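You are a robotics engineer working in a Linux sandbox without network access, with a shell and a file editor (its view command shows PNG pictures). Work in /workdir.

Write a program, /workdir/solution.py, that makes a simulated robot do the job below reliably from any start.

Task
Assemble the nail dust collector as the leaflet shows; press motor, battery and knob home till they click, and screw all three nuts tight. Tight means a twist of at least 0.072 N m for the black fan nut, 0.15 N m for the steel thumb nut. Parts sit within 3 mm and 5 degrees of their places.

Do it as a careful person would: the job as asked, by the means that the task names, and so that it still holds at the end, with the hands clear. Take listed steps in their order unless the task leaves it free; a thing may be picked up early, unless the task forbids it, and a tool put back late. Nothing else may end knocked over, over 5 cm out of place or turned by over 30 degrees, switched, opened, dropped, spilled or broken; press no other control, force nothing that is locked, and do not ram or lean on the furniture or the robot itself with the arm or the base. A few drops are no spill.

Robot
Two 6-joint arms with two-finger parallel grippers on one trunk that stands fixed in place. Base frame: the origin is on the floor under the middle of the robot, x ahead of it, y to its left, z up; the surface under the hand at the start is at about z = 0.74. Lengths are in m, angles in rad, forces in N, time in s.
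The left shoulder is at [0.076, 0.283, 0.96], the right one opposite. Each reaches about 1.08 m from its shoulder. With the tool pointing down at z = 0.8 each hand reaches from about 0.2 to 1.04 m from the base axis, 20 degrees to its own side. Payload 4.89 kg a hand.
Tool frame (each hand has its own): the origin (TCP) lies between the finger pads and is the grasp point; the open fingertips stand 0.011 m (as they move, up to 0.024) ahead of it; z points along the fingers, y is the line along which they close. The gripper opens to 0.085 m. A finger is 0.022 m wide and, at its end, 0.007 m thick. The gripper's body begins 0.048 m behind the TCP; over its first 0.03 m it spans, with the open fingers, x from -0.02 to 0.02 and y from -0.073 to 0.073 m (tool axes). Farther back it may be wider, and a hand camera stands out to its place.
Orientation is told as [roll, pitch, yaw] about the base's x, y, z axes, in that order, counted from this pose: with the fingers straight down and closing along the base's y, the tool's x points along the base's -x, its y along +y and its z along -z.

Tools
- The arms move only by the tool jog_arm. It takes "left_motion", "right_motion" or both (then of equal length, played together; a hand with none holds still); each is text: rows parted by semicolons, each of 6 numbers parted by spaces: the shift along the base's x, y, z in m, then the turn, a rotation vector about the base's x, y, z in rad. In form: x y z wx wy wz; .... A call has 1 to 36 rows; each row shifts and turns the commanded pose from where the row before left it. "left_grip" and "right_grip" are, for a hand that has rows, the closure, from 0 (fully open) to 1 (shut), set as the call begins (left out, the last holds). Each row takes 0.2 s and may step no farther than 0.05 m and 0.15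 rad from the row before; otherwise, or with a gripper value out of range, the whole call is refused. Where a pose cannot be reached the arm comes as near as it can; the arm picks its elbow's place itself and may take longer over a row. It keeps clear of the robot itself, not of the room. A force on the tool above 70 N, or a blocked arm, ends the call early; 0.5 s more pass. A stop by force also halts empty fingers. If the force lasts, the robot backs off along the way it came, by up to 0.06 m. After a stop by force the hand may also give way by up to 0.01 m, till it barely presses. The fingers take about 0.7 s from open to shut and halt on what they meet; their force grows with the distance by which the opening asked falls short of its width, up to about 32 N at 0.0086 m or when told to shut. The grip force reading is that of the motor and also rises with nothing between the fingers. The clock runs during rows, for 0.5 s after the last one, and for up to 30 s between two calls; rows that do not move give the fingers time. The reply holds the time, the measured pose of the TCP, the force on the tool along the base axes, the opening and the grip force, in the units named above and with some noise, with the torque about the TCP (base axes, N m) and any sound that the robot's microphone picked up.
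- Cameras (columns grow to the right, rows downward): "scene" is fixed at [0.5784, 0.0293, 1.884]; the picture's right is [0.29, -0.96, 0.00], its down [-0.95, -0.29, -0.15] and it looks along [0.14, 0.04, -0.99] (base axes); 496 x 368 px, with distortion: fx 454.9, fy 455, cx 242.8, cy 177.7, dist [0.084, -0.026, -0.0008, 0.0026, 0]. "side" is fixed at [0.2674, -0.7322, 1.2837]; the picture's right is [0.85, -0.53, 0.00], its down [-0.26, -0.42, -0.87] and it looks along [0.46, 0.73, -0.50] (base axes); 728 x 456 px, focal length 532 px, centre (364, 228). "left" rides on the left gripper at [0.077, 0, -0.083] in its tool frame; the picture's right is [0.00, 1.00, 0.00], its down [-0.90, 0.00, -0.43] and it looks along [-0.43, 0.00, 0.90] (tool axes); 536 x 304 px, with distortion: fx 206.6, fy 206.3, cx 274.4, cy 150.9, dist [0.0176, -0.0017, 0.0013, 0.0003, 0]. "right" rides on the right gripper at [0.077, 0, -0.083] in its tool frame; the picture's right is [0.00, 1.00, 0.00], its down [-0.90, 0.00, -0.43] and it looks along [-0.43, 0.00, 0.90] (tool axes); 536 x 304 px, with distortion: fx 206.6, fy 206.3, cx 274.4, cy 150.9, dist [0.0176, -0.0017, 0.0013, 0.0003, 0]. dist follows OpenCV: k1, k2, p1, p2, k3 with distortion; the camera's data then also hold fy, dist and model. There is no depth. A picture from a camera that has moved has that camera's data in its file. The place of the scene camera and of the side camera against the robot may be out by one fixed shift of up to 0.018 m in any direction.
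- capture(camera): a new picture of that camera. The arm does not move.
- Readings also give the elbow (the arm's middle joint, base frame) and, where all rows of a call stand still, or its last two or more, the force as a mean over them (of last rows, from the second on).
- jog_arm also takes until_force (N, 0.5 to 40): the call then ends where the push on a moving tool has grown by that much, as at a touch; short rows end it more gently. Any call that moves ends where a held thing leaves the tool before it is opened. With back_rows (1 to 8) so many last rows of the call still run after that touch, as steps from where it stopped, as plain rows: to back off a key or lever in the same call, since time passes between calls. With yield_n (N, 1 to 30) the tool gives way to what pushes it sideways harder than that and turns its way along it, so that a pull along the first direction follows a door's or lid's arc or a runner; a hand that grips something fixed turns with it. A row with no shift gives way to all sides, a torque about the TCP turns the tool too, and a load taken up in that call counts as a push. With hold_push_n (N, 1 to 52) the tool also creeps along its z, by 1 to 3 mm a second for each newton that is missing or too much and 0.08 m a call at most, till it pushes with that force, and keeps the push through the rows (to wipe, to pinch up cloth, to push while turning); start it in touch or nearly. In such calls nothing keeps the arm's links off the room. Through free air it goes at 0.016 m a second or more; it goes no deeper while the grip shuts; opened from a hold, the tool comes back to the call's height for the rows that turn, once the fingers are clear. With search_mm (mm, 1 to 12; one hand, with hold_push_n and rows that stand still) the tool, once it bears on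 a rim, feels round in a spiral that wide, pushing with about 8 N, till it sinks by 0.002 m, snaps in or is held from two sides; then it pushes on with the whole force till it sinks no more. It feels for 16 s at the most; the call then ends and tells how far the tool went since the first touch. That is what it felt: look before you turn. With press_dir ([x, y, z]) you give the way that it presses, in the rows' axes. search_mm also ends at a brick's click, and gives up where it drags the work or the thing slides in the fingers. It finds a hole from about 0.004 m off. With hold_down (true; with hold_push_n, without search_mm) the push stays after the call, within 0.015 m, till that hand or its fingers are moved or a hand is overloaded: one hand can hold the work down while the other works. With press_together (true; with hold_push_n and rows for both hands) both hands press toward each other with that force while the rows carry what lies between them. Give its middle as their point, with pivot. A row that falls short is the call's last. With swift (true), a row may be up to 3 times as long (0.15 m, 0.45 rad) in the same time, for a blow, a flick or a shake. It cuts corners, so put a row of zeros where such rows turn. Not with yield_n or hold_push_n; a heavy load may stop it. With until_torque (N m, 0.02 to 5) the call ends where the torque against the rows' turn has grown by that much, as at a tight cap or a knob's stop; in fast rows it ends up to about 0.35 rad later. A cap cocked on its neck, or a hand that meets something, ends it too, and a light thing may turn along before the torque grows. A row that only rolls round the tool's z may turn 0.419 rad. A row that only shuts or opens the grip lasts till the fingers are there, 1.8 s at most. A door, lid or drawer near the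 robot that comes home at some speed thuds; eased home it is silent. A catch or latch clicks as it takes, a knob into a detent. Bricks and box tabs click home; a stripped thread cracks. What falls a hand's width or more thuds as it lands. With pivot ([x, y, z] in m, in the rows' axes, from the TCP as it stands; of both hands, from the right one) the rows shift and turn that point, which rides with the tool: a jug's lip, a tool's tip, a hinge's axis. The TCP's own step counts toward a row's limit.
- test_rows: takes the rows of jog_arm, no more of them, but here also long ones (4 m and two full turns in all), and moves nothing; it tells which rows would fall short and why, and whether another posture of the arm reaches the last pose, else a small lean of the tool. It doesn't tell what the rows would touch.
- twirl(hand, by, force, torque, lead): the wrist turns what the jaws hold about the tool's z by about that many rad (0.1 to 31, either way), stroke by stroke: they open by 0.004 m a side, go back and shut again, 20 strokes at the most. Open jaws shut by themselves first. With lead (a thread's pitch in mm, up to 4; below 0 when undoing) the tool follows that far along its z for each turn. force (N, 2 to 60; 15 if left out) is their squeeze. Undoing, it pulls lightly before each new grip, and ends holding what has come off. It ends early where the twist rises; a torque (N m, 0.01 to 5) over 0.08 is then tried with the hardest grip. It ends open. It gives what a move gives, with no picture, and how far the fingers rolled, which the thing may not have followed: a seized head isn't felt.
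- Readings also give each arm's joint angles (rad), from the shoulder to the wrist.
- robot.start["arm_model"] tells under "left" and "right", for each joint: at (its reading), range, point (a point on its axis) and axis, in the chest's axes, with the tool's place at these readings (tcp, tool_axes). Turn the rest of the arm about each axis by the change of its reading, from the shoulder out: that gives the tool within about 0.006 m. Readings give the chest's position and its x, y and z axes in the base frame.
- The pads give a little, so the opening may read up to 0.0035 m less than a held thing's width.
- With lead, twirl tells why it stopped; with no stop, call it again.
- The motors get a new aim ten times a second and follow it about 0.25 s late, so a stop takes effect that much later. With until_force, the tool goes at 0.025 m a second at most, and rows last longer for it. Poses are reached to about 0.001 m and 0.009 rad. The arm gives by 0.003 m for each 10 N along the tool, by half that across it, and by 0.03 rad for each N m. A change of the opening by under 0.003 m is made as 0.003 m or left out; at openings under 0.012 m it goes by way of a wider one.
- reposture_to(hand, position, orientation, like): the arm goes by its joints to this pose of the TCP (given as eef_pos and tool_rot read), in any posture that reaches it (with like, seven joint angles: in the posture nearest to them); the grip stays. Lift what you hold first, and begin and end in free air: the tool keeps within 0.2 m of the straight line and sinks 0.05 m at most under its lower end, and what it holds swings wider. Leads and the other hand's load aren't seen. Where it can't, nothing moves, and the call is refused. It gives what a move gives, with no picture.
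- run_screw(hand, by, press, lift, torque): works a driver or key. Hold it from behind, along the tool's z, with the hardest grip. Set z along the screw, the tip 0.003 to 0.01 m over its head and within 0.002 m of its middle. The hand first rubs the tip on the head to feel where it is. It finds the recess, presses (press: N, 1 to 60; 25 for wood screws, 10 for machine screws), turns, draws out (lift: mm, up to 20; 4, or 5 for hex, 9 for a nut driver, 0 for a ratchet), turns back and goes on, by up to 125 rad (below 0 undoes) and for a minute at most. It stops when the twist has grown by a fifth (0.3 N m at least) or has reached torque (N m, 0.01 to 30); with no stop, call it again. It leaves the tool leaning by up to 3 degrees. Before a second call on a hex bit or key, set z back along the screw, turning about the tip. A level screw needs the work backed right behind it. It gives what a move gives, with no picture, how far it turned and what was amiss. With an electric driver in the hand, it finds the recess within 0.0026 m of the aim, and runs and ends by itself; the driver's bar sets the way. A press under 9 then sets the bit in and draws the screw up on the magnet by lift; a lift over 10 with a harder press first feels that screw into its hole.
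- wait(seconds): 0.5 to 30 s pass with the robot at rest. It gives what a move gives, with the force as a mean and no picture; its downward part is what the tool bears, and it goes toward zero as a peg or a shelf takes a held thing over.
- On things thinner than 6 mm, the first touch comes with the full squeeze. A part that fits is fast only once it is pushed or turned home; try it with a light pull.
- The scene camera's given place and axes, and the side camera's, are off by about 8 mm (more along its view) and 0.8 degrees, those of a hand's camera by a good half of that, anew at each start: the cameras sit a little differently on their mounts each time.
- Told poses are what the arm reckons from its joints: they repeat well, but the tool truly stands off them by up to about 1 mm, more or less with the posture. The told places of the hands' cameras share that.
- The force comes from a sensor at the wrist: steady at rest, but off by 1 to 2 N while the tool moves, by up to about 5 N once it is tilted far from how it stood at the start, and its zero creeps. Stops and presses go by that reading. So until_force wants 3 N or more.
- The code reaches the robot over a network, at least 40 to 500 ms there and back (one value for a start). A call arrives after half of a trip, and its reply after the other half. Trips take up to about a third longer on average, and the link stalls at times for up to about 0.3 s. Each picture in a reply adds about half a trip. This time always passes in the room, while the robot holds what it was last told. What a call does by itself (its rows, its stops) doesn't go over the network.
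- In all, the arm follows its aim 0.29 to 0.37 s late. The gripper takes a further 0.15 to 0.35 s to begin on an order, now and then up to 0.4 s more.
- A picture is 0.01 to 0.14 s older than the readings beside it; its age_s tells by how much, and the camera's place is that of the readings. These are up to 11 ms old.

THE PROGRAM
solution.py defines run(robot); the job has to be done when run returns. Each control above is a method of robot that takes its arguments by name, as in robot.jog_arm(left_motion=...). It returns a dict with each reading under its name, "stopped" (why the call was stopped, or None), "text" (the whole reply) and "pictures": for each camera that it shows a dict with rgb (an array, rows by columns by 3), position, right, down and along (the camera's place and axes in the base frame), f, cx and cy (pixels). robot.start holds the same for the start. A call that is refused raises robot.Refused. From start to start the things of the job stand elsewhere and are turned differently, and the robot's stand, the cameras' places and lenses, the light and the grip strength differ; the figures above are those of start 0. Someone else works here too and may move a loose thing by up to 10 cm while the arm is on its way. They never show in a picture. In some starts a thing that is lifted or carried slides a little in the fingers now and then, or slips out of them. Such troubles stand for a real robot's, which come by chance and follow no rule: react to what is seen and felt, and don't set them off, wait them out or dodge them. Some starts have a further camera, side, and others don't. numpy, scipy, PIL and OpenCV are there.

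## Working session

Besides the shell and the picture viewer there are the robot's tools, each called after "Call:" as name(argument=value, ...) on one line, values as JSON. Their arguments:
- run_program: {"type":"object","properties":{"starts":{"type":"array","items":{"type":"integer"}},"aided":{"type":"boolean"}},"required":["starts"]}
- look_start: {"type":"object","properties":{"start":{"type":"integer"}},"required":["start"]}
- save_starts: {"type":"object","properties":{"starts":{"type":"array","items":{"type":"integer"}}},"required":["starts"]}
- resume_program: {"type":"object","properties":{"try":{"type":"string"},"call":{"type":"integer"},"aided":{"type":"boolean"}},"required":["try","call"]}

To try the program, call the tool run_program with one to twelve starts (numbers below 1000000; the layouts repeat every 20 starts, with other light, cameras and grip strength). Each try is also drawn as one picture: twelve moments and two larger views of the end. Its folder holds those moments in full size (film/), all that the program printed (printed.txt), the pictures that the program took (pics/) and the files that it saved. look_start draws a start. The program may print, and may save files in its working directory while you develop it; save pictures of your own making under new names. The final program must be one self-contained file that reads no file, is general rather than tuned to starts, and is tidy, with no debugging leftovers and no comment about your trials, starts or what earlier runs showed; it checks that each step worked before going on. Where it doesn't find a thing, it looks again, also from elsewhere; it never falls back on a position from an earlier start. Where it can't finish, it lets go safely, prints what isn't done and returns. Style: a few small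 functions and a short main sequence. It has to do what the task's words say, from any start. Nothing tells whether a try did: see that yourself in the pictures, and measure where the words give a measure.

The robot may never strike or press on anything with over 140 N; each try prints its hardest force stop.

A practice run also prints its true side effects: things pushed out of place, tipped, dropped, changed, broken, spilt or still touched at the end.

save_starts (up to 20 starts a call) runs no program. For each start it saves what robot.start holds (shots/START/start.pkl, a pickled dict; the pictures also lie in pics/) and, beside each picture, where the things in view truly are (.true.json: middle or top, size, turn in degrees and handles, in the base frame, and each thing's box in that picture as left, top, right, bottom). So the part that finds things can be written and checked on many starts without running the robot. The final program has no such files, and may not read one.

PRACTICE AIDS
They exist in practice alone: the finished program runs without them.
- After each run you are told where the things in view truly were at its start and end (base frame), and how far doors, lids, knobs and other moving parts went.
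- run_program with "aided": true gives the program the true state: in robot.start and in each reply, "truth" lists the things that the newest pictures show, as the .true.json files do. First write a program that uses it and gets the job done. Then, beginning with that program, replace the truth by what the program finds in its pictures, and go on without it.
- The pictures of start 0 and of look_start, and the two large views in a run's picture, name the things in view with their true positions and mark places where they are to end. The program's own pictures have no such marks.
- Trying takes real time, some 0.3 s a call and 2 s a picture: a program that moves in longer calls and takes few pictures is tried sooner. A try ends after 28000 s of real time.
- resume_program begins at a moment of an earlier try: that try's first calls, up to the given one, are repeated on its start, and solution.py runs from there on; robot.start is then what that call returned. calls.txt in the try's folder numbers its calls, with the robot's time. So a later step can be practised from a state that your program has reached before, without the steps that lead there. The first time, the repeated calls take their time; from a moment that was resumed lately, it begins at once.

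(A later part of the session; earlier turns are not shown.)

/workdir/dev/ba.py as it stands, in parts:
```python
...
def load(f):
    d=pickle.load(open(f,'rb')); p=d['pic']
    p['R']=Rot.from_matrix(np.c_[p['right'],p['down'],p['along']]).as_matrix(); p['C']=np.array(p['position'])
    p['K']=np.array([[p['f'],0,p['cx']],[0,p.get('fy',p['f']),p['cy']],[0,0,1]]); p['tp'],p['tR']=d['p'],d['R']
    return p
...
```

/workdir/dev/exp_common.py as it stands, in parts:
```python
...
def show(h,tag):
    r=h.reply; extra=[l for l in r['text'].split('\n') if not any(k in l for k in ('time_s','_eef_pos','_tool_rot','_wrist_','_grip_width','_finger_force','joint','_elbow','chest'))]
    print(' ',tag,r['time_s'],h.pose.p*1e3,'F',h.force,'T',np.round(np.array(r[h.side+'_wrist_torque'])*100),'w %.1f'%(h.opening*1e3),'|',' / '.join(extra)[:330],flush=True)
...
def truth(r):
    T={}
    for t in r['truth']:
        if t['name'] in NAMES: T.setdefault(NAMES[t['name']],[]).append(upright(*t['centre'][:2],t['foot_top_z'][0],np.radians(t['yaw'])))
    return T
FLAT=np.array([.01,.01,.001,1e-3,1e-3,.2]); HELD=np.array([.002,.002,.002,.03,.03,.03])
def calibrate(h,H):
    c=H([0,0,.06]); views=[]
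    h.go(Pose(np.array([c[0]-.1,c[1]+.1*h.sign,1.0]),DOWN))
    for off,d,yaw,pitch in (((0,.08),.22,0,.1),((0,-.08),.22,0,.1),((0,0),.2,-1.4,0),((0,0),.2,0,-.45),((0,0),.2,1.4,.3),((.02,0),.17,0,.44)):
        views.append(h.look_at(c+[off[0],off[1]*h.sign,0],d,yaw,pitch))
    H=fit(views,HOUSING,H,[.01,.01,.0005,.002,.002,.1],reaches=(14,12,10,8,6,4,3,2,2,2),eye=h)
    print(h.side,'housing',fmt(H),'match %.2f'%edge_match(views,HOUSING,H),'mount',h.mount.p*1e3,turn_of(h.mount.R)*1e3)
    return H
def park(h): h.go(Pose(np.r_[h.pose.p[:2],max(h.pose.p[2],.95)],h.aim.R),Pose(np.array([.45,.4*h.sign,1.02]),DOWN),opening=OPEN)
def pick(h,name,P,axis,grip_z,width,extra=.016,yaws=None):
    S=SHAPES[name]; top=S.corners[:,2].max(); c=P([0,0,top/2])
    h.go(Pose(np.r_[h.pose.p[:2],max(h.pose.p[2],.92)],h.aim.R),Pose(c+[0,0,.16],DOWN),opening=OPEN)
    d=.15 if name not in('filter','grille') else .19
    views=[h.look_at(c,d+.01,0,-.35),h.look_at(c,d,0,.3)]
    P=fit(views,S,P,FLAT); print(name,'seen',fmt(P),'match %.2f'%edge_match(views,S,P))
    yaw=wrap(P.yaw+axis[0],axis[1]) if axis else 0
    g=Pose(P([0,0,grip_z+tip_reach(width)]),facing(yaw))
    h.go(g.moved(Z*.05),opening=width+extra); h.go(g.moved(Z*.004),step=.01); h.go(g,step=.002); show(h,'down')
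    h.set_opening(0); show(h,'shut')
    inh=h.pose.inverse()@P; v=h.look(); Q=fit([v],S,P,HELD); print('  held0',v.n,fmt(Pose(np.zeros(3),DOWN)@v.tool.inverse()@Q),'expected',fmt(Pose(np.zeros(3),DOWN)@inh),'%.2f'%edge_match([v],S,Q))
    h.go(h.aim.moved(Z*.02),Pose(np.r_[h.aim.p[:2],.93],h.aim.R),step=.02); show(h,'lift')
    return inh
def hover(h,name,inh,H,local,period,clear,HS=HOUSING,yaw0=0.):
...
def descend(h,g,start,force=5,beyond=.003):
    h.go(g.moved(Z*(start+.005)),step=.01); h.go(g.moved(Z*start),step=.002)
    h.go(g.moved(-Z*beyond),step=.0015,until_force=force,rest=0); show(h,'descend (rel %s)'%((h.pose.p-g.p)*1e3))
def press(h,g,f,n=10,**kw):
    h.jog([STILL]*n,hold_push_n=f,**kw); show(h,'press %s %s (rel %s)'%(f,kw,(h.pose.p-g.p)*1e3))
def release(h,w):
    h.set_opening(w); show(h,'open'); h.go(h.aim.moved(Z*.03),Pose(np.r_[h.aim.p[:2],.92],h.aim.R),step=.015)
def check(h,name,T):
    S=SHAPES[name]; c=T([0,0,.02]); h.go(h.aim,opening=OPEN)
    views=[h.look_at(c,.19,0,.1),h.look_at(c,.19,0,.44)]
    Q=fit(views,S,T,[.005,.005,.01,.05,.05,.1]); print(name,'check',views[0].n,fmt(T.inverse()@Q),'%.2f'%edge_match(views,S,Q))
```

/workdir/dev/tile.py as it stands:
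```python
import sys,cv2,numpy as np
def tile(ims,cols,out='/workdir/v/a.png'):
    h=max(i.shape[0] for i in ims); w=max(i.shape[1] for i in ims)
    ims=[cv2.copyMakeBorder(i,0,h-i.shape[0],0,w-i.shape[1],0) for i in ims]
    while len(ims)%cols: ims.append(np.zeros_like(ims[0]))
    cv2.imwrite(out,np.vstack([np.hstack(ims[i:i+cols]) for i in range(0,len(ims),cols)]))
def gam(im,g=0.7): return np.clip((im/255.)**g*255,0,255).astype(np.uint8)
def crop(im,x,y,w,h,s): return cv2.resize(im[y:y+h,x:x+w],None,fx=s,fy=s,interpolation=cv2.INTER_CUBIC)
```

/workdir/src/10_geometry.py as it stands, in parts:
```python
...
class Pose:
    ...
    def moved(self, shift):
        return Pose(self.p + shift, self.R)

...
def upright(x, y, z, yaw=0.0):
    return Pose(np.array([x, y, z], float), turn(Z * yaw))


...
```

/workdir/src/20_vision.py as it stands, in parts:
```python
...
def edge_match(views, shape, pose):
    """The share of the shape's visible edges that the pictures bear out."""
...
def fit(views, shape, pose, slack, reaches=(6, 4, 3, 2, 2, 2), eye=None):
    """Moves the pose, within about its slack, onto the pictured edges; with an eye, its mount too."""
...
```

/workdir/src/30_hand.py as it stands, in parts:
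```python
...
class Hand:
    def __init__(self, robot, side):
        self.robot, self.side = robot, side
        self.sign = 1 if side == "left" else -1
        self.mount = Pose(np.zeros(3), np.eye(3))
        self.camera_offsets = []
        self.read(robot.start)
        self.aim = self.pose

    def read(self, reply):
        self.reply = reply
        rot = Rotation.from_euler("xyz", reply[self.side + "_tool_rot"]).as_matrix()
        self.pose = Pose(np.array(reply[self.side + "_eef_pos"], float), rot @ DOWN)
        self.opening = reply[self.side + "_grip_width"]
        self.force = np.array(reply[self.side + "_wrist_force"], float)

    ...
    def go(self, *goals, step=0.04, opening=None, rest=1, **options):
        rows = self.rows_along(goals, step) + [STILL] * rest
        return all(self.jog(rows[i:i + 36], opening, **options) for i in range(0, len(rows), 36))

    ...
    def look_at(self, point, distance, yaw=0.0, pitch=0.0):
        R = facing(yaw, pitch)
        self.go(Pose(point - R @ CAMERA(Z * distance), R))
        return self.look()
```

Call:
run_program(starts=[2], aided=true)

```text
start 2: the program ran to its end; ended at 153 s after 81 calls; force stops 0; side effects: dust spinner is still touched; picture: runs/007_start2/film.png
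truly, at the start (base frame, m): dust collector housing middle [0.606, -0.029, 0.79], turned -92.0 degrees; fan impeller middle [0.685, 0.214, 0.761], turned -90.0 degrees; pleated filter middle [0.668, 0.385, 0.76], turned 77.0 degrees; copper grille middle [0.663, -0.25, 0.764], turned -90.0 degrees; wrist pad middle [0.643, -0.423, 0.762], turned -157.0 degrees; fan motor middle [0.554, 0.373, 0.77], turned 135.0 degrees; black fan nut middle [0.606, 0.239, 0.755], turned 131.0 degrees; steel thumb nut middle [0.448, -0.237, 0.747], turned 0.0 degrees; steel thumb nut middle [0.456, -0.313, 0.747], turned 47.0 degrees; battery pack middle [0.393, -0.269, 0.762], turned 176.0 degrees; speed knob middle [0.546, 0.186, 0.756], turned -170.0 degrees; right dust collector parts board middle [0.623, -0.302, 0.744], turned -90.0 degrees; left dust collector parts board middle [0.623, 0.282, 0.744], turned -90.0 degrees; dust collector leaflet middle [0.863, -0.01, 0.873], turned -90.0 degrees
truly, at the end (base frame, m): dust collector housing middle [0.606, -0.029, 0.79], turned -92.0 degrees; fan impeller middle [0.608, 0.013, 0.765], turned -90.0 degrees; pleated filter middle [0.668, 0.385, 0.76], turned 77.0 degrees; copper grille middle [0.663, -0.25, 0.764], turned -90.0 degrees; wrist pad middle [0.643, -0.423, 0.762], turned -157.0 degrees; fan motor middle [0.557, 0.316, 0.77], turned 130.0 degrees; black fan nut middle [0.608, 0.013, 0.785], turned 131.0 degrees; steel thumb nut middle [0.448, -0.237, 0.747], turned 0.0 degrees; steel thumb nut middle [0.456, -0.313, 0.747], turned 47.0 degrees; battery pack middle [0.393, -0.269, 0.762], turned 176.0 degrees; speed knob middle [0.546, 0.186, 0.756], turned -170.0 degrees; dust collector leaflet middle [0.863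, -0.01, 0.873], turned -90.0 degrees; left dust collector parts board middle [0.623, 0.282, 0.744], turned -90.0 degrees; right dust collector parts board middle [0.623, -0.302, 0.744], turned -90.0 degrees
1, 1.26, 9.31] / right_mean force: [0.21, -0.12, -0.27]
  press 25 {} (rel [ 0.3  0.3 -3.4]) 60.7 [608.   13.1 770.6] F [-6.   3.8 25.7] T [13. 28. -1.] w 0.0 | left_mean force: [-5.89, 3.61, 23.62] / right_mean force: [0.24, -0.08, -0.27]
  press 35 {} (rel [ 0.3  0.3 -3.4]) 63.6 [608.   13.1 770.6] F [-8.7  5.4 34.5] T [15. 29.  1.] w 0.0 | left_mean force: [-8.59, 5.24, 33.94] / right_mean force: [0.22, -0.11, -0.24]
  open 67.6 [608.7  12.8 772.3] F [-0.7  0.4  4.9] T [ 9. 10.  2.] w 46.9 | left_mean force: [-0.63, -0.13, 2.82] / right_mean force: [0.29, -0.19, -0.17]
motor check 10 [-0.4  1.2 -6.3] y-0.0 t3.2 0.41
impeller seen [685.2 214.1 748.1] y-89.8 t0.0 match 0.55
  down 88.6 [685.3 214.2 785.3] F [-0.1 -0.3  0.7] T [ 5. -1.  2.] w 40.9 | 
  shut 90.7 [685.3 214.1 785.5] F [-0.5 -0.1  0.9] T [-2. -7.  2.] w 25.7 | left_mean force: [-0.31, -0.19, 0.88] / right_mean force: [0.1, -0.3, -0.22]
  held0 14 [ -0.5   0.2 -36.8] y-89.9 t0.5 expected [ -0.1  -0.1 -37.4] y-89.8 t0.2 0.54
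  lift 93.9 [684.9 214.1 929.6] F [ 0.  -0.2 -1. ] T [2. 0. 1.] w 25.7 | 
  held1 15 [ -0.4   0.2 -37.5] y-89.7 t1.0 0.49 housing [606.4 -29.2 739.6] y-92.4 t0.0 0.64
  descend (rel [ 0.1  0.5 -2.7]) 106.7 [608.   13.5 796.2] F [-0.4 -0.2  0.1] T [ 2. -4.  1.] w 25.7 | 
  press 6 {} (rel [ 0.2  0.1 -9.6]) 109.6 [608.1  13.1 789.3] F [-1.9  0.5  7. ] T [19.  3.  2.] w 25.7 | left_mean force: [-1.23, 0.28, 4.55] / right_mean force: [0.16, -0.4, -0.25]
  open 112.1 [608.1  13.2 789.4] F [-0.2 -0.3  0. ] T [ 5. -3.  2.] w 34.3 | left_mean force: [-0.14, -0.26, 0.28] / right_mean force: [0.15, -0.39, -0.27]
impeller check 16 [-0.3 -0.2 -8.9] y2.9 t0.6 0.59
fan_nut seen [606.  239.1 748. ] y133.5 t0.0 match 0.65
  down 134.2 [606.2 238.7 774.4] F [-0.3  0.   0.8] T [-1. -4.  1.] w 36.0 | 
  shut 136.3 [606.2 238.7 774.4] F [-0.4 -0.2  0.8] T [ 2. -6.  1.] w 19.5 | left_mean force: [-0.29, -0.22, 0.85] / right_mean force: [0.09, -0.08, -0.67]
  held0 20 [  1.2   0.2 -28.5] y133.7 t0.8 expected [ -0.2   0.3 -26.4] y133.7 t0.2 0.51
  lift 139.5 [606.2 238.7 929.7] F [-0.3 -0.2 -0.6] T [ 2. -3.  0.] w 19.5 | 
  held1 21 [  0.3  -0.5 -27.1] y133.7 t0.1 0.35 housing [606.3 -29.  739.5] y-92.4 t0.0 0.63
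  descend (rel [ 0.1  0.3 -7.5]) 150.3 [608.   12.9 805.4] F [-0.6 -0.3  0. ] T [ 5. -8.  1.] w 19.5 | 
  press 5 {} (rel [ 0.5 -0.1 -8.5]) 153.2 [608.4  12.5 804.4] F [-2.1  0.2  6.8] T [16. -5.  3.] w 19.5 | left_mean force: [-1.63, 0.03, 4.89] / right_mean force: [0.07, 0.12, -0.49]
```

```bash
cd /workdir/runs/007_start2; head -9 printed.txt | cut -c1-250; cat calls.txt | awk '{printf "%s:%s ", $1,$2}'; sed -i "s/'_elbow','chest')/'_elbow','chest','mean force')/" /workdir/dev/exp_common.py; /workdir/py -c "
from tile import *
import pickle
tile([cv2.resize(gam(pickle.load(open(f'view{k:03d}.pkl','rb'))['rgb'][:,68:480,::-1]),None,fx=1.2,fy=1.2) for k in (7,8,14,15,20,21)],3)"
```

```text
left housing [606.  -29.1 739.5] y-92.3 t0.0 match 0.72 mount [3.6 2.1 3.3] [-1.9 -5.7 -5.9]
motor seen [553.6 373.1 748. ] y141.3 t0.0 match 0.06
  down 37.6 [553.4 373.  778.4] F [-0.1  0.1  0.7] T [ 1. -1.  3.] w 54.5 | 
  shut 40.1 [553.5 373.  778.5] F [0.2 0.  0.5] T [2. 2. 3.] w 0.0 | left_mean force: [-0.07, 0.07, 0.67] / right_mean force: [0.3, -0.08, -0.29]
  held0 8 [ -0.4   0.5 -30.2] y179.9 t0.2 expected [ -0.    0.3 -30.5] y-180.0 t0.3 0.17
  lift 43.2 [553.3 372.9 929.7] F [-0.1 -0.3 -0.3] T [ 3. -1.  0.] w 0.0 | 
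  held1 9 [  0.3  -0.2 -30.4] y179.9 t0.6 0.20 housing [606.2 -28.8 739.3] y-92.3 t0.0 0.68
  descend (rel [ 0.5  0.5 -3.1]) 55.0 [608.2  13.3 770.9] F [0.  0.1 0.7] T [-2.  1.  1.] w 0.0 | 
  press 10 {} (rel [ 0.3  0.3 -3.4]) 57.9 [608.   13.1 770.6] F [-2.2  1.5  9.9] T [ 5.  8. -1.] w 0.0 | left_mean force: [-2.1, 1.26, 9.31] / right_mean force: [0.21, -0.12, -0.27]
1:2.2 2:4.5 3:6.4 4:6.6 5:8.8 6:8.9 7:12.3 8:12.5 9:15.9 10:16.1 11:19.7 12:19.9 13:23.2 14:23.4 15:27.4 16:29.1 17:29.2 18:31.4 19:31.6 20:34.0 21:36.1 22:37.6 23:40.1 24:40.2 25:43.2 26:47.5 27:47.7 28:50.1 29:51.8 30:55.0 31:57.9 32:60.7 33:63.6 34:67.6 35:70.9 36:72.6 37:74.1 38:74.2 39:76.0 40:76.2 41:79.0 42:80.7 43:80.9 44:83.1 45:83.3 46:85.1 47:87.2 48:88.6 49:90.7 50:90.9 51:93.9 52:97.2 53:97.4 54:99.4 55:101.0 56:106.7 57:109.6 58:112.1 59:115.2 60:117.3 61:118.8 62:118.9 63:120.7 64:120.9 65:123.7 66:125.4 67:125.6 68:127.8 69:128.0 70:130.4 71:132.7 72:134.2 73:136.3 74:136.5 75:139.5 76:142.7 77:142.9 78:144.9 79:146.6 80:150.3 81:153.2 
```

View /workdir/v/a.png

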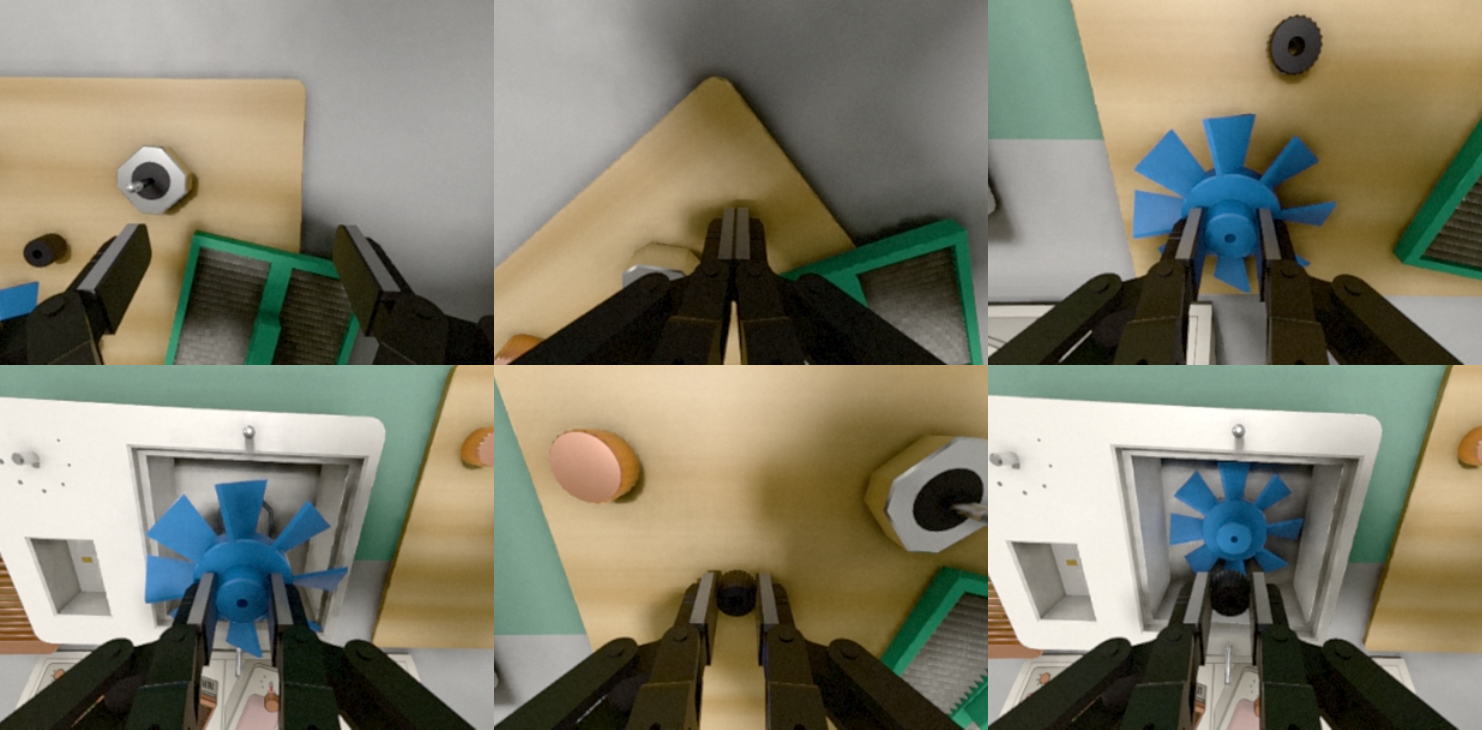

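```bash
cd /workdir; python3 - <<'E'
s=open('dev/exp_common.py').read()
s=s.replace("    P=fit(views,S,P,FLAT); print","    P=min(truth(LAST[0])[name],key=lambda q:np.linalg.norm(q.p-P.p))\n    if edge_match(views,S,fit(views,S,P,FLAT))<.3 or np.linalg.norm(P.p[:2]-c[:2])>.02: c=P([0,0,top/2]); h.go(h.aim.moved(Z*.05)); views=[h.look_at(c,d+.01,0,-.35),h.look_at(c,d,0,.3)]\n    P=fit(views,S,P,FLAT); print")
s=s.replace("LOG=[]\n","LOG=[]; LAST=[None]\nclass Spy:\n    def __init__(s,r): s.r=r\n    def __getattr__(s,k): return getattr(s.r,k)\n    def capture(s,**kw): LAST[0]=s.r.capture(**kw); return LAST[0]\n")
s+='''
def twirl(h,**kw):
    h.read(h.robot.twirl(hand=h.side,**kw)); h.aim=h.pose; show(h,'twirl %s'%kw)
'''
open('dev/exp_common.py','w').write(s)
E
cat > dev/exp1.py <<'E'
def run(robot):
    robot=Spy(robot)
    L,R=Hand(robot,'left'),Hand(robot,'right'); T=truth(robot.start)
    park(R); H=calibrate(L,T['housing'][0])
    inh=pick(L,'motor',T['motor'][0],(0,np.pi/2),.008,.038)
    loc=upright(-.042,0,.006); g=hover(L,'motor',inh,H,loc,np.pi/2,.07)
    descend(L,g,.012); press(L,g,10); press(L,g,25); release(L,.046); check(L,'motor',H@loc)
    inh=pick(L,'impeller',T['impeller'][0],None,.014,.025)
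    loc=upright(-.042,0,.015); g=hover(L,'impeller',inh,H,loc,0,.07)
    descend(L,g,.038); press(L,g,6); release(L,.034); check(L,'impeller',H@loc)
    inh=pick(L,'fan_nut',T['fan_nut'][0],None,.003,.02)
    loc=upright(-.042,0,.041); g=hover(L,'fan_nut',inh,H,loc,0,.05)
    descend(L,g,.014,beyond=.008); press(L,g,5)
    twirl(L,by=31,lead=0.8,torque=0.1); twirl(L,by=31,lead=0.8,torque=0.1); release(L,.034); check(L,'fan_nut',H@loc)
    inh=pick(L,'filter',T['filter'][0],(np.pi/2,np.pi),.013,.014)
    loc=upright(-.042,0,.060); g=hover(L,'filter',inh,H,loc,np.pi,.05)
    descend(L,g,.014); press(L,g,6); release(L,.026); check(L,'filter',H@loc)
    park(L); HR=calibrate(R,H)
    pickle.dump(([(h.mount.p,h.mount.R) for h in (L,R)],[(q.p,q.R) for q in (H,HR)],{k:[(p.p,p.R) for p in v] for k,v in T.items()}),open('state.pkl','wb'))
    inh=pick(R,'grille',T['grille'][0],(0,np.pi),.022,.0145)
    loc=upright(-.042,0,.070); g=hover(R,'grille',inh,HR,loc,np.pi,.045,yaw0=1.5)
    descend(R,g,.033); press(R,g,6); release(R,.026); check(R,'grille',HR@loc)
    for s,P in zip((1,-1),T['thumb_nut']):
        inh=pick(R,'thumb_nut',P,None,.003,.024)
        loc=upright(-.042,s*.073,.090); g=hover(R,'thumb_nut',inh,HR,loc,0,.04)
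        descend(R,g,.014,beyond=.003); press(R,g,5)
        twirl(R,by=31,lead=0.8,torque=0.2)
        if s>0: twirl(R,by=31,lead=0.8,torque=0.2)
        release(R,.036); check(R,'thumb_nut',HR@loc)
    inh=pick(R,'battery',T['battery'][0],(np.pi/2,np.pi),.030,.038)
    loc=upright(.0724,.0236,.043); g=hover(R,'battery',inh,HR,loc,np.pi,.05)
    descend(R,g,.030,beyond=0); release(R,.046)
    g=Pose(HR([.0724,.0236,.07+.024]),R.aim.R); R.go(g.moved(Z*.03),opening=0); descend(R,g,.012,beyond=.015); press(R,g,10); press(R,g,25); press(R,g,35); release(R,0); check(R,'battery',HR@upright(.0724,.0236,.02))
    inh=pick(R,'pad',T['pad'][0],(np.pi/2,np.pi),.010,.056)
    loc=upright(.0724,.0236,.065); g=hover(R,'pad',inh,HR,loc,np.pi,.05)
    descend(R,g,.010); press(R,g,8); release(R,.066); check(R,'pad',HR@loc)
    park(R)
    inh=pick(L,'knob',T['knob'][0],None,.005,.026)
    loc=upright(.0721,-.0549,.071); g=hover(L,'knob',inh,H,loc,0,.04)
    descend(L,g,.012); press(L,g,10); press(L,g,25); release(L,.034); check(L,'knob',H@loc); park(L)
E
./mk dev/exp1.py
```

```text
(no output)
```

Call:
run_program(starts=[2,10], aided=true)

```text
start 2: the program ran to its end; ended at 836 s after 290 calls; force stops 0; side effects: none; picture: runs/008_start2/film.png
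truly, at the start (base frame, m): dust collector housing middle [0.606, -0.029, 0.79], turned -92.0 degrees; fan impeller middle [0.685, 0.214, 0.761], turned -90.0 degrees; pleated filter middle [0.668, 0.385, 0.76], turned 77.0 degrees; copper grille middle [0.663, -0.25, 0.764], turned -90.0 degrees; wrist pad middle [0.643, -0.423, 0.762], turned -157.0 degrees; fan motor middle [0.554, 0.373, 0.77], turned 135.0 degrees; black fan nut middle [0.606, 0.239, 0.755], turned 131.0 degrees; steel thumb nut middle [0.448, -0.237, 0.747], turned 0.0 degrees; steel thumb nut middle [0.456, -0.313, 0.747], turned 47.0 degrees; battery pack middle [0.393, -0.269, 0.762], turned 176.0 degrees; speed knob middle [0.546, 0.186, 0.756], turned -170.0 degrees; right dust collector parts board middle [0.623, -0.302, 0.744], turned -90.0 degrees; left dust collector parts board middle [0.623, 0.282, 0.744], turned -90.0 degrees; dust collector leaflet middle [0.863, -0.01, 0.873], turned -90.0 degrees
truly, at the end (base frame, m): dust collector housing middle [0.605, -0.028, 0.79], turned -92.0 degrees; fan impeller middle [0.607, 0.014, 0.769], turned -91.0 degrees; pleated filter middle [0.607, 0.013, 0.813], turned 88.0 degrees; copper grille middle [0.607, 0.014, 0.827], turned -92.0 degrees; wrist pad middle [0.627, -0.101, 0.825], turned -92.0 degrees; fan motor middle [0.607, 0.014, 0.769], turned 87.0 degrees; black fan nut middle [0.607, 0.014, 0.79], turned 138.0 degrees; steel thumb nut middle [0.68, 0.011, 0.837], turned -129.0 degrees; steel thumb nut middle [0.534, 0.016, 0.839], turned 96.0 degrees; battery pack middle [0.627, -0.101, 0.802], turned 88.0 degrees; speed knob middle [0.548, -0.098, 0.818], turned -170.0 degrees; right dust collector parts board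 middle [0.623, -0.302, 0.744], turned -90.0 degrees; left dust collector parts board middle [0.623, 0.282, 0.744], turned -90.0 degrees
 0.   0.3 13.9]) 726.1 [ 626.6 -100.9  847.8] F [-2.4  1.3 10.8] T [7. 2. 1.] w 0.0 | 
  press 25 {} (rel [ 0.1  0.3 13.8]) 729.0 [ 626.7 -100.9  847.7] F [-8.7  0.  26.6] T [ 5. 16. -2.] w 0.0 | 
  press 35 {} (rel [ 0.1  0.4 13.7]) 731.9 [ 626.7 -100.8  847.6] F [-8.2 -1.2 34.5] T [ 0. 21. -1.] w 0.0 | 
  open 733.5 [ 626.7 -100.8  847.6] F [-7.9 -1.3 34.9] T [ 1. 26.  0.] w 0.0 | 
battery check 60 [-0.3  0.8 10.6] y0.7 t3.0 0.41
pad seen [ 643.5 -422.8  745.6] y-156.6 t0.0 match 0.36
  down 756.0 [ 643.4 -422.7  775.5] F [-0.1 -0.4 -0.2] T [ 6. -4.  1.] w 72.3 | 
  shut 758.2 [ 643.4 -422.6  775.6] F [-0.4 -0.7 -0.1] T [10. -7.  0.] w 56.1 | 
  held0 64 [ -0.1   0.1 -29.9] y-90.5 t1.0 expected [  0.2  -0.1 -30. ] y-90.0 t0.1 0.35
  lift 761.4 [ 643.1 -422.5  929.6] F [ 0.3 -0.9 -1. ] T [13.  1. -2.] w 56.1 | 
  held1 65 [  0.3  -0.3 -30.2] y-90.0 t1.3 0.40 housing [606.  -28.  739.9] y-92.1 t0.1 0.25
  descend (rel [0.4 0.2 2.7]) 771.5 [ 626.7 -101.   837.6] F [-0.7 -1.   1.7] T [4. 2. 2.] w 56.1 | stopped in row 9 (right hand): the force on the tool changed by as much as was asked; the commanded pose now lies on the row's line, as far along as the tool got
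  press 8 {} (rel [0.8 0.3 2.6]) 774.4 [ 627.1 -100.9  837.5] F [ 0.3 -0.5  7. ] T [-17. -32.  -5.] w 56.1 | 
  open 776.9 [ 626.9 -101.3  837.5] F [-0.6 -3.  -0.4] T [ 8. -2.  1.] w 66.0 | 
pad check 66 [-0.5  1.1  2.1] y0.0 t2.5 0.49
knob seen [546.6 186.2 747.2] y-168.7 t0.0 match 0.50
  down 800.5 [546.5 186.3 776.1] F [-0.5 -0.1  0.6] T [ 2. -4.  1.] w 42.2 | 
  shut 802.8 [546.5 186.3 776.1] F [-0.5 -0.2  0.8] T [ 3. -5.  2.] w 26.1 | 
  held0 70 [ -0.1   0.1 -29.1] y-168.8 t2.8 expected [  0.2  -0.1 -28.9] y-168.7 t0.1 0.66
  lift 806.0 [546.4 186.  929.7] F [-0.4 -0.4  0.3] T [ 6. -4. -2.] w 26.1 | 
  held1 71 [  0.1   0.2 -29.7] y-168.8 t3.3 0.67 housing [605.8 -28.6 739.5] y-92.3 t0.0 0.31
  descend (rel [0.1 0.2 7.8]) 815.1 [548.3 -98.6 847.2] F [-1.  -0.2  1.2] T [ 12. -11.   1.] w 26.1 | stopped in row 6 (left hand): the force on the tool changed by as much as was asked; the commanded pose now lies on the row's line, as far along as the tool got
  press 10 {} (rel [0.1 0.2 7.7]) 818.0 [548.3 -98.6 847.1] F [-2.6  0.9  9.1] T [22. -7.  1.] w 26.1 | 
  press 25 {} (rel [ 0.3  0.  -1.2]) 820.9 [548.5 -98.8 838.2] F [-5.9  7.2 25.3] T [27.  5.  0.] w 26.1 | heard: snap
  open 823.8 [548.6 -98.7 838.2] F [-0.6 -0.5  0.9] T [ 8. -8. -1.] w 34.7 | 
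knob check 72 [-0.7  0.8 -4.3] y0.3 t2.1 0.54

start 10: the program ran to its end; ended at 807 s after 290 calls; force stops 0; side effects: none; picture: runs/008_start10/film.png
truly, at the start (base frame, m): dust collector housing middle [0.629, -0.018, 0.79], turned -93.0 degrees; fan impeller middle [0.561, 0.232, 0.761], turned -20.0 degrees; pleated filter middle [0.745, 0.366, 0.76], turned 117.0 degrees; copper grille middle [0.663, -0.25, 0.764], turned -90.0 degrees; wrist pad middle [0.75, -0.405, 0.762], turned 24.0 degrees; fan motor middle [0.57, 0.347, 0.77], turned 37.0 degrees; black fan nut middle [0.623, 0.396, 0.755], turned 171.0 degrees; steel thumb nut middle [0.453, -0.456, 0.747], turned -171.0 degrees; steel thumb nut middle [0.547, -0.252, 0.754], turned -167.0 degrees; battery pack middle [0.431, -0.238, 0.762], turned 84.0 degrees; speed knob middle [0.627, 0.325, 0.756], turned 91.0 degrees; left dust collector parts board middle [0.623, 0.282, 0.744], turned -90.0 degrees; right dust collector parts board middle [0.623, -0.302, 0.744], turned -90.0 degrees
truly, at the end (base frame, m): dust collector housing middle [0.628, -0.017, 0.79], turned -92.0 degrees; fan impeller middle [0.63, 0.025, 0.769], turned -20.0 degrees; pleated filter middle [0.63, 0.025, 0.813], turned 88.0 degrees; copper grille middle [0.63, 0.026, 0.827], turned -92.0 degrees; wrist pad middle [0.649, -0.089, 0.825], turned 88.0 degrees; fan motor middle [0.63, 0.025, 0.77], turned -2.0 degrees; black fan nut middle [0.63, 0.025, 0.789], turned -2.0 degrees; steel thumb nut middle [0.703, 0.022, 0.837], turned 55.0 degrees; steel thumb nut middle [0.557, 0.028, 0.839], turned -107.0 degrees; battery pack middle [0.649, -0.09, 0.802], turned 88.0 degrees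; speed knob middle [0.57, -0.087, 0.818], turned 91.0 degrees; right dust collector parts board middle [0.623, -0.302, 0.744], turned -90.0 degrees; left dust collector parts board middle [0.623, 0.282, 0.744], turned -90.0 degrees
ng as the tool got
  press 10 {} (rel [-0.5  0.  14.3]) 698.1 [648.8 -90.9 847.6] F [-0.7  1.9  9.3] T [ 6. 19.  2.] w 0.0 | 
  press 25 {} (rel [-0.5  0.  14.2]) 700.9 [648.8 -90.9 847.5] F [-4.7  0.2 24.5] T [ 2. 29.  3.] w 0.0 | 
  press 35 {} (rel [-0.4  0.  14.1]) 703.6 [648.9 -90.9 847.4] F [-7.  -1.1 35. ] T [ 3. 42.  0.] w 0.0 | 
  open 705.2 [648.9 -90.9 847.4] F [-7.  -1.2 34.8] T [ 5. 40. -1.] w 0.0 | 
battery check 58 [ 0.3  1.4 -3.2] y0.2 t1.6 0.32
pad seen [ 749.  -404.9  742.3] y23.4 t0.0 match 0.25
  down 731.4 [ 749.2 -404.5  771.5] F [ 0.5 -0.4  0.8] T [8. 8. 1.] w 71.9 | 
  shut 733.4 [ 749.2 -404.7  771.8] F [ 0.4 -0.3  0.3] T [5. 5. 1.] w 57.7 | 
  held0 64 [  1.5  -0.8 -30.2] y90.9 t2.5 expected [  0.   -0.2 -29.5] y90.1 t0.2 0.23
  lift 736.4 [ 748.7 -404.8  930.2] F [ 0.7 -0.5 -0.7] T [ 8. 12.  1.] w 57.7 | 
  held1 65 [ -0.3  -0.6 -27.6] y90.4 t4.9 0.33 housing [628.5 -17.1 739.3] y-92.4 t0.1 0.32
  descend (rel [-0.3  1.2  5.6]) 745.5 [648.9 -89.5 839.3] F [ 1.7  2.8 -1.5] T [20.  5. 14.] w 57.7 | stopped in row 6 (right hand): the force on the tool changed by as much as was asked; the commanded pose now lies on the row's line, as far along as the tool got
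  press 8 {} (rel [-0.5  1.   2.4]) 748.3 [648.7 -89.7 836.1] F [-0.2  1.5  6.5] T [28.  0. 15.] w 57.1 | 
  open 750.7 [648.5 -91.1 835.7] F [ 0.  -2.7 -0.2] T [0. 7. 1.] w 65.5 | 
pad check 66 [-1.4  0.1  2.5] y-0.0 t2.1 0.48
knob seen [627.5 325.6 746.3] y92.5 t0.0 match 0.57
  down 772.4 [628.  325.1 775. ] F [ 0.7  0.6 -0.4] T [-9. 10.  2.] w 42.3 | 
  shut 774.6 [628.  325.2 775. ] F [ 0.6  0.6 -0.5] T [-9.  9.  1.] w 25.5 | 
  held0 70 [ -0.3   0.1 -28.2] y92.6 t2.7 expected [ -0.5   0.5 -28.7] y92.5 t0.1 0.62
  lift 777.7 [627.9 325.2 930.3] F [ 0.8  0.5 -1.4] T [-8.  9. -2.] w 25.5 | 
  held1 71 [ -0.1   0.1 -28.8] y92.5 t3.2 0.68 housing [628.5 -16.4 739.3] y-92.5 t0.1 0.35
  descend (rel [0.  0.3 7.2]) 787.1 [570.8 -86.8 846.2] F [ 0.7  0.5 -0.1] T [-1.  0.  3.] w 25.5 | stopped in row 6 (left hand): the force on the tool changed by as much as was asked; the commanded pose now lies on the row's line, as far along as the tool got
  press 10 {} (rel [0.1 0.5 6.9]) 789.8 [570.9 -86.6 845.9] F [ 0.3  2.2 10.8] T [5. 3. 2.] w 25.5 | 
  press 25 {} (rel [ 0.3  1.  -5.8]) 792.6 [571.1 -86.1 833.2] F [-0.9  4.1 24.7] T [ 9. 17.  1.] w 25.5 | heard: snap
  open 795.4 [571.1 -86.1 833.3] F [ 0.6  0.1 -0.9] T [-2.  6.  1.] w 34.8 | 
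knob check 72 [-0.8  0.7 -3.5] y0.4 t2.7 0.55
```

```bash
cd /workdir/runs; ls -la --time-style=full-iso 008_start*/solution.py 008_start*/view000.pkl 008_start*/view073.pkl 008_start*/film.png | awk '{print $7,$9}'; sed 's/; the commanded pose now.*//; s/: the force on the tool changed by as much as was asked//' 008_start2/printed.txt | grep -v -E "^  (down|lift|held0|open) " | head -72 | cut -c1-420
```

```text
00:00:00.000000000 008_start10/film.png
18:59:41.899697231 008_start10/solution.py
18:59:54.212414668 008_start10/view000.pkl
19:27:44.554199299 008_start10/view073.pkl
00:00:00.000000000 008_start2/film.png
18:59:47.879228198 008_start2/solution.py
18:59:59.969124525 008_start2/view000.pkl
19:28:44.827849140 008_start2/view073.pkl
left housing [606.1 -29.1 739.5] y-92.3 t0.0 match 0.71 mount [3.6 1.9 3.3] [-3.  -5.6 -6.3]
motor seen [554.8 373.  747.6] y134.8 t0.0 match 0.60
  shut 40.0 [554.4 373.1 778.7] F [-0.7 -0.4  0.1] T [ 6. -9.  2.] w 38.0 | 
  held1 9 [ -0.1   0.2 -30.6] y90.7 t0.9 0.63 housing [606.1 -29.2 739.6] y-92.3 t0.0 0.65
  descend (rel [ 0.7 -0.1  2. ]) 54.3 [608.3  13.1 778.6] F [-0.2 -0.4  0.9] T [ 5. -6.  0.] w 38.0 | stopped in row 9 (left hand)
  press 10 {} (rel [ 0.9 -0.3  1.9]) 57.2 [608.5  12.9 778.5] F [0.2 0.  8.7] T [ 7. -3.  0.] w 38.0 | 
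  press 25 {} (rel [ 0.5 -0.4  1. ]) 60.1 [608.1  12.8 777.6] F [-7.4  3.6 25. ] T [13.  0.  2.] w 38.0 | heard: snap
motor check 10 [-0.3 -0.1  1.7] y0.6 t0.0 0.69
impeller seen [685.  213.8 748.1] y-89.7 t0.0 match 0.54
  shut 86.5 [685.3 213.6 785.8] F [-0.1 -0.5  1. ] T [12. -2.  0.] w 25.7 | 
  held1 15 [ -0.6   0.1 -37.2] y-89.9 t0.9 0.50 housing [605.8 -29.1 739.6] y-92.3 t0.0 0.64
  descend (rel [ 0.2 -0.1  1.7]) 102.9 [608.2  12.8 793.9] F [-0.6 -0.3  1. ] T [ 4. -9.  2.] w 25.7 | stopped in row 28 (left hand)
  press 6 {} (rel [ 0.3 -0.2  1.6]) 105.8 [608.3  12.7 793.8] F [-2.2  0.4  7.1] T [16. -4.  2.] w 25.7 | 
impeller check 16 [0.2 0.2 1.8] y2.9 t1.0 0.59
fan_nut seen [605.9 239.2 747.8] y133.5 t0.0 match 0.66
  shut 131.6 [605.9 239.3 774.7] F [-0.3 -0.1 -0.1] T [ 2. -3.  2.] w 19.5 | 
  held1 21 [  0.5  -0.4 -27.8] y133.6 t0.3 0.38 housing [606.  -29.2 739.6] y-92.2 t0.0 0.63
  descend (rel [-0.2  0.2  6.2]) 143.9 [607.6  13.3 813.6] F [-0.5 -0.3  0.3] T [  3. -10.   1.] w 19.5 | stopped in row 7 (left hand)
  press 5 {} (rel [-0.2  0.2  6.2]) 146.8 [607.6  13.3 813.6] F [-1.1  0.3  5. ] T [ 9. -2. -1.] w 19.5 | 
  twirl {'by': 31, 'lead': 0.8, 'torque': 0.1} 197.4 [607.9  13.3 811.7] F [-0.5 -0.2  0. ] T [4. 2. 5.] w 19.5 | heard: pop / fingers rolled: 13.352 / strokes: 6 / stopped: it has come off its thread and is still held
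  twirl {'by': 31, 'lead': 0.8, 'torque': 0.1} 262.8 [607.7  13.8 809.5] F [-0.3 -0.4  0.1] T [ 4. -6. -1.] w 29.7 | heard: snap / fingers rolled: 17.977 / strokes: 7
fan_nut check 22 [-0.7 -0.3  0.2] y0.1 t1.0 0.57
filter seen [668.1 384.9 747.6] y76.6 t0.1 match 0.78
  shut 293.7 [668.5 384.8 784.3] F [0.  0.  0.9] T [0. 0. 0.] w 13.9 | 
  held1 27 [ -0.1   0.2 -36.5] y90.1 t0.4 0.72 housing [605.9 -28.4 739.5] y-92.2 t0.0 0.52
  descend (rel [-0.   0.2  1.2]) 308.2 [608.1  13.1 837.4] F [0.  0.4 0.6] T [-5. -4.  1.] w 13.9 | stopped in row 12 (left hand)
  press 6 {} (rel [ 0.2 -0.1  1.1]) 311.1 [608.3  12.8 837.3] F [-4.2  1.1  8.3] T [ 13. -23.  10.] w 13.9 | 
filter check 28 [0.  0.5 1.8] y0.1 t0.6 0.71
right housing [605.8 -27.9 739.9] y-92.1 t0.1 match 0.48 mount [-1.3  2.5 -1.1] [-2.7  1.7 -6.3]
grille seen [ 663.2 -249.5  747.1] y-90.2 t0.0 match 0.60
  shut 364.0 [ 663.4 -248.8  793.1] F [0.5 0.2 0.1] T [-3.  4.  1.] w 13.9 | 
  held1 39 [  0.6   1.1 -45.9] y-179.9 t1.2 0.50 housing [605.6 -28.3 739.9] y-92.0 t0.1 0.40
  descend (rel [ 0.8  0.  -1. ]) 379.0 [608.2  14.7 855. ] F [-0.9 -1.2  3.2] T [15. 20.  1.] w 13.9 | 
  press 6 {} (rel [ 0.8  0.  -1. ]) 381.8 [608.2  14.7 855. ] F [-0.3 -1.1  4.5] T [35. -2.  7.] w 13.9 | 
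grille check 40 [-0.3  1.1 -1.2] y0.2 t0.7 0.71
thumb_nut seen [ 448.5 -236.5  739.6] y-1.2 t0.0 match 0.48
  shut 409.9 [ 448.7 -236.6  766.3] F [0.5 0.  0.2] T [3. 6. 1.] w 23.8 | 
  held1 45 [ -0.2   0.5 -26.7] y-1.2 t2.2 0.55 housing [605.6 -27.8 740. ] y-92.0 t0.1 0.39
  descend (rel [0.4 0.  4.3]) 423.7 [680.8  11.2 861. ] F [ 0.4 -0.5  0.8] T [ 9. -4.  2.] w 23.8 | stopped in row 11 (right hand)
  press 5 {} (rel [0.3 0.  4.3]) 426.6 [680.7  11.2 861. ] F [ 2.4 -1.4  4.3] T [ 8. -3.  2.] w 23.8 | 
  twirl {'by': 31, 'lead': 0.8, 'torque': 0.2} 491.3 [680.3  11.1 859.4] F [ 0.  -0.4 -0.1] T [ 5. -2.  1.] w 35.3 | fingers rolled: 17.977 / strokes: 7
  twirl {'by': 31, 'lead': 0.8, 'torque': 0.2} 554.9 [680.3  11.1 857.6] F [ 0.1 -0.7  0. ] T [ 9. -1.  1.] w 35.3 | fingers rolled: 15.708 / strokes: 6
thumb_nut check 46 [ 0.2  0.2 -0.2] y-0.1 t0.8 0.59
thumb_nut seen [ 435.4 -219.2  739.4] y35.1 t0.0 match 0.56
  shut 589.3 [ 435.9 -219.3  766.5] F [-0.4 -0.6  0.3] T [ 8. -7.  1.] w 24.1 | 
  held1 53 [ -0.2   0.4 -26.8] y35.3 t1.0 0.43 housing [606.7 -28.1 739.9] y-92.6 t0.1 0.40
  descend (rel [-0.1 -0.   4.1]) 602.5 [534.7  16.6 861.1] F [ 0.1 -0.7  0.4] T [ 7. -4.  1.] w 24.1 | stopped in row 11 (right hand)
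  press 5 {} (rel [-0.1 -0.   4. ]) 605.3 [534.7  16.6 861. ] F [-1.  -1.6  4.7] T [ 8. -1.  0.] w 24.1 | 
  twirl {'by': 31, 'lead': 0.8, 'torque': 0.2} 669.8 [533.5  16.4 860.5] F [-0.4 -0.6  0. ] T [ 9. -8.  1.] w 35.6 | fingers rolled: 17.802 / strokes: 7
thumb_nut check 54 [-0.1 -0.4  2.1] y0.3 t1.1 0.59
battery seen [ 393.2 -268.5  738.7] y175.8 t0.0 match 0.56
  shut 699.0 [ 393.9 -268.5  791.6] F [-0.6 -0.4  0. ] T [ 7. -9.  1.] w 38.0 | 
  held1 59 [  1.5   0.4 -53.6] y90.2 t0.5 0.66 housing [605.8 -28.  740. ] y-92.2 t0.1 0.33
  descend (rel [-0.   0.6 22.1]) 711.7 [ 626.5 -101.3  857.9] F [ 0.5  2.  -2.9] T [27.  1.  9.] w 38.0 | stopped in row 9 (right hand)
  descend (rel [-0.1  0.5 14. ]) 723.2 [ 626.5 -100.7  847.9] F [-0.4  0.1  1.4] T [ 4. -1.  0.] w 0.0 | stopped in row 4 (right hand)
  press 10 {} (rel [ 0.   0.3 13.9]) 726.1 [ 626.6 -100.9  847.8] F [-2.4  1.3 10.8] T [7. 2. 1.] w 0.0 | 
  press 25 {} (rel [ 0.1  0.3 13.8]) 729.0 [ 626.7 -100.9  847.7] F [-8.7  0.  26.6] T [ 5. 16. -2.] w 0.0 | 
  press 35 {} (rel [ 0.1  0.4 13.7]) 731.9 [ 626.7 -100.8  847.6] F [-8.2 -1.2 34.5] T [ 0. 21. -1.] w 0.0 | 
battery check 60 [-0.3  0.8 10.6] y0.7 t3.0 0.41
pad seen [ 643.5 -422.8  745.6] y-156.6 t0.0 match 0.36
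  shut 758.2 [ 643.4 -422.6  775.6] F [-0.4 -0.7 -0.1] T [10. -7.  0.] w 56.1 | 
  held1 65 [  0.3  -0.3 -30.2] y-90.0 t1.3 0.40 housing [606.  -28.  739.9] y-92.1 t0.1 0.25
  descend (rel [0.4 0.2 2.7]) 771.5 [ 626.7 -101.   837.6] F [-0.7 -1.   1.7] T [4. 2. 2.] w 56.1 | stopped in row 9 (right hand)
  press 8 {} (rel [0.8 0.3 2.6]) 774.4 [ 627.1 -100.9  837.5] F [ 0.3 -0.5  7. ] T [-17. -32.  -5.] w 56.1 | 
pad check 66 [-0.5  1.1  2.1] y0.0 t2.5 0.49
knob seen [546.6 186.2 747.2] y-168.7 t0.0 match 0.50
  shut 802.8 [546.5 186.3 776.1] F [-0.5 -0.2  0.8] T [ 3. -5.  2.] w 26.1 | 
  held1 71 [  0.1   0.2 -29.7] y-168.8 t3.3 0.67 housing [605.8 -28.6 739.5] y-92.3 t0.0 0.31
  descend (rel [0.1 0.2 7.8]) 815.1 [548.3 -98.6 847.2] F [-1.  -0.2  1.2] T [ 12. -11.   1.] w 26.1 | stopped in row 6 (left hand)
  press 10 {} (rel [0.1 0.2 7.7]) 818.0 [548.3 -98.6 847.1] F [-2.6  0.9  9.1] T [22. -7.  1.] w 26.1 | 
  press 25 {} (rel [ 0.3  0.  -1.2]) 820.9 [548.5 -98.8 838.2] F [-5.9  7.2 25.3] T [27.  5.  0.] w 26.1 | heard: snap
knob check 72 [-0.7  0.8 -4.3] y0.3 t2.1 0.54
```

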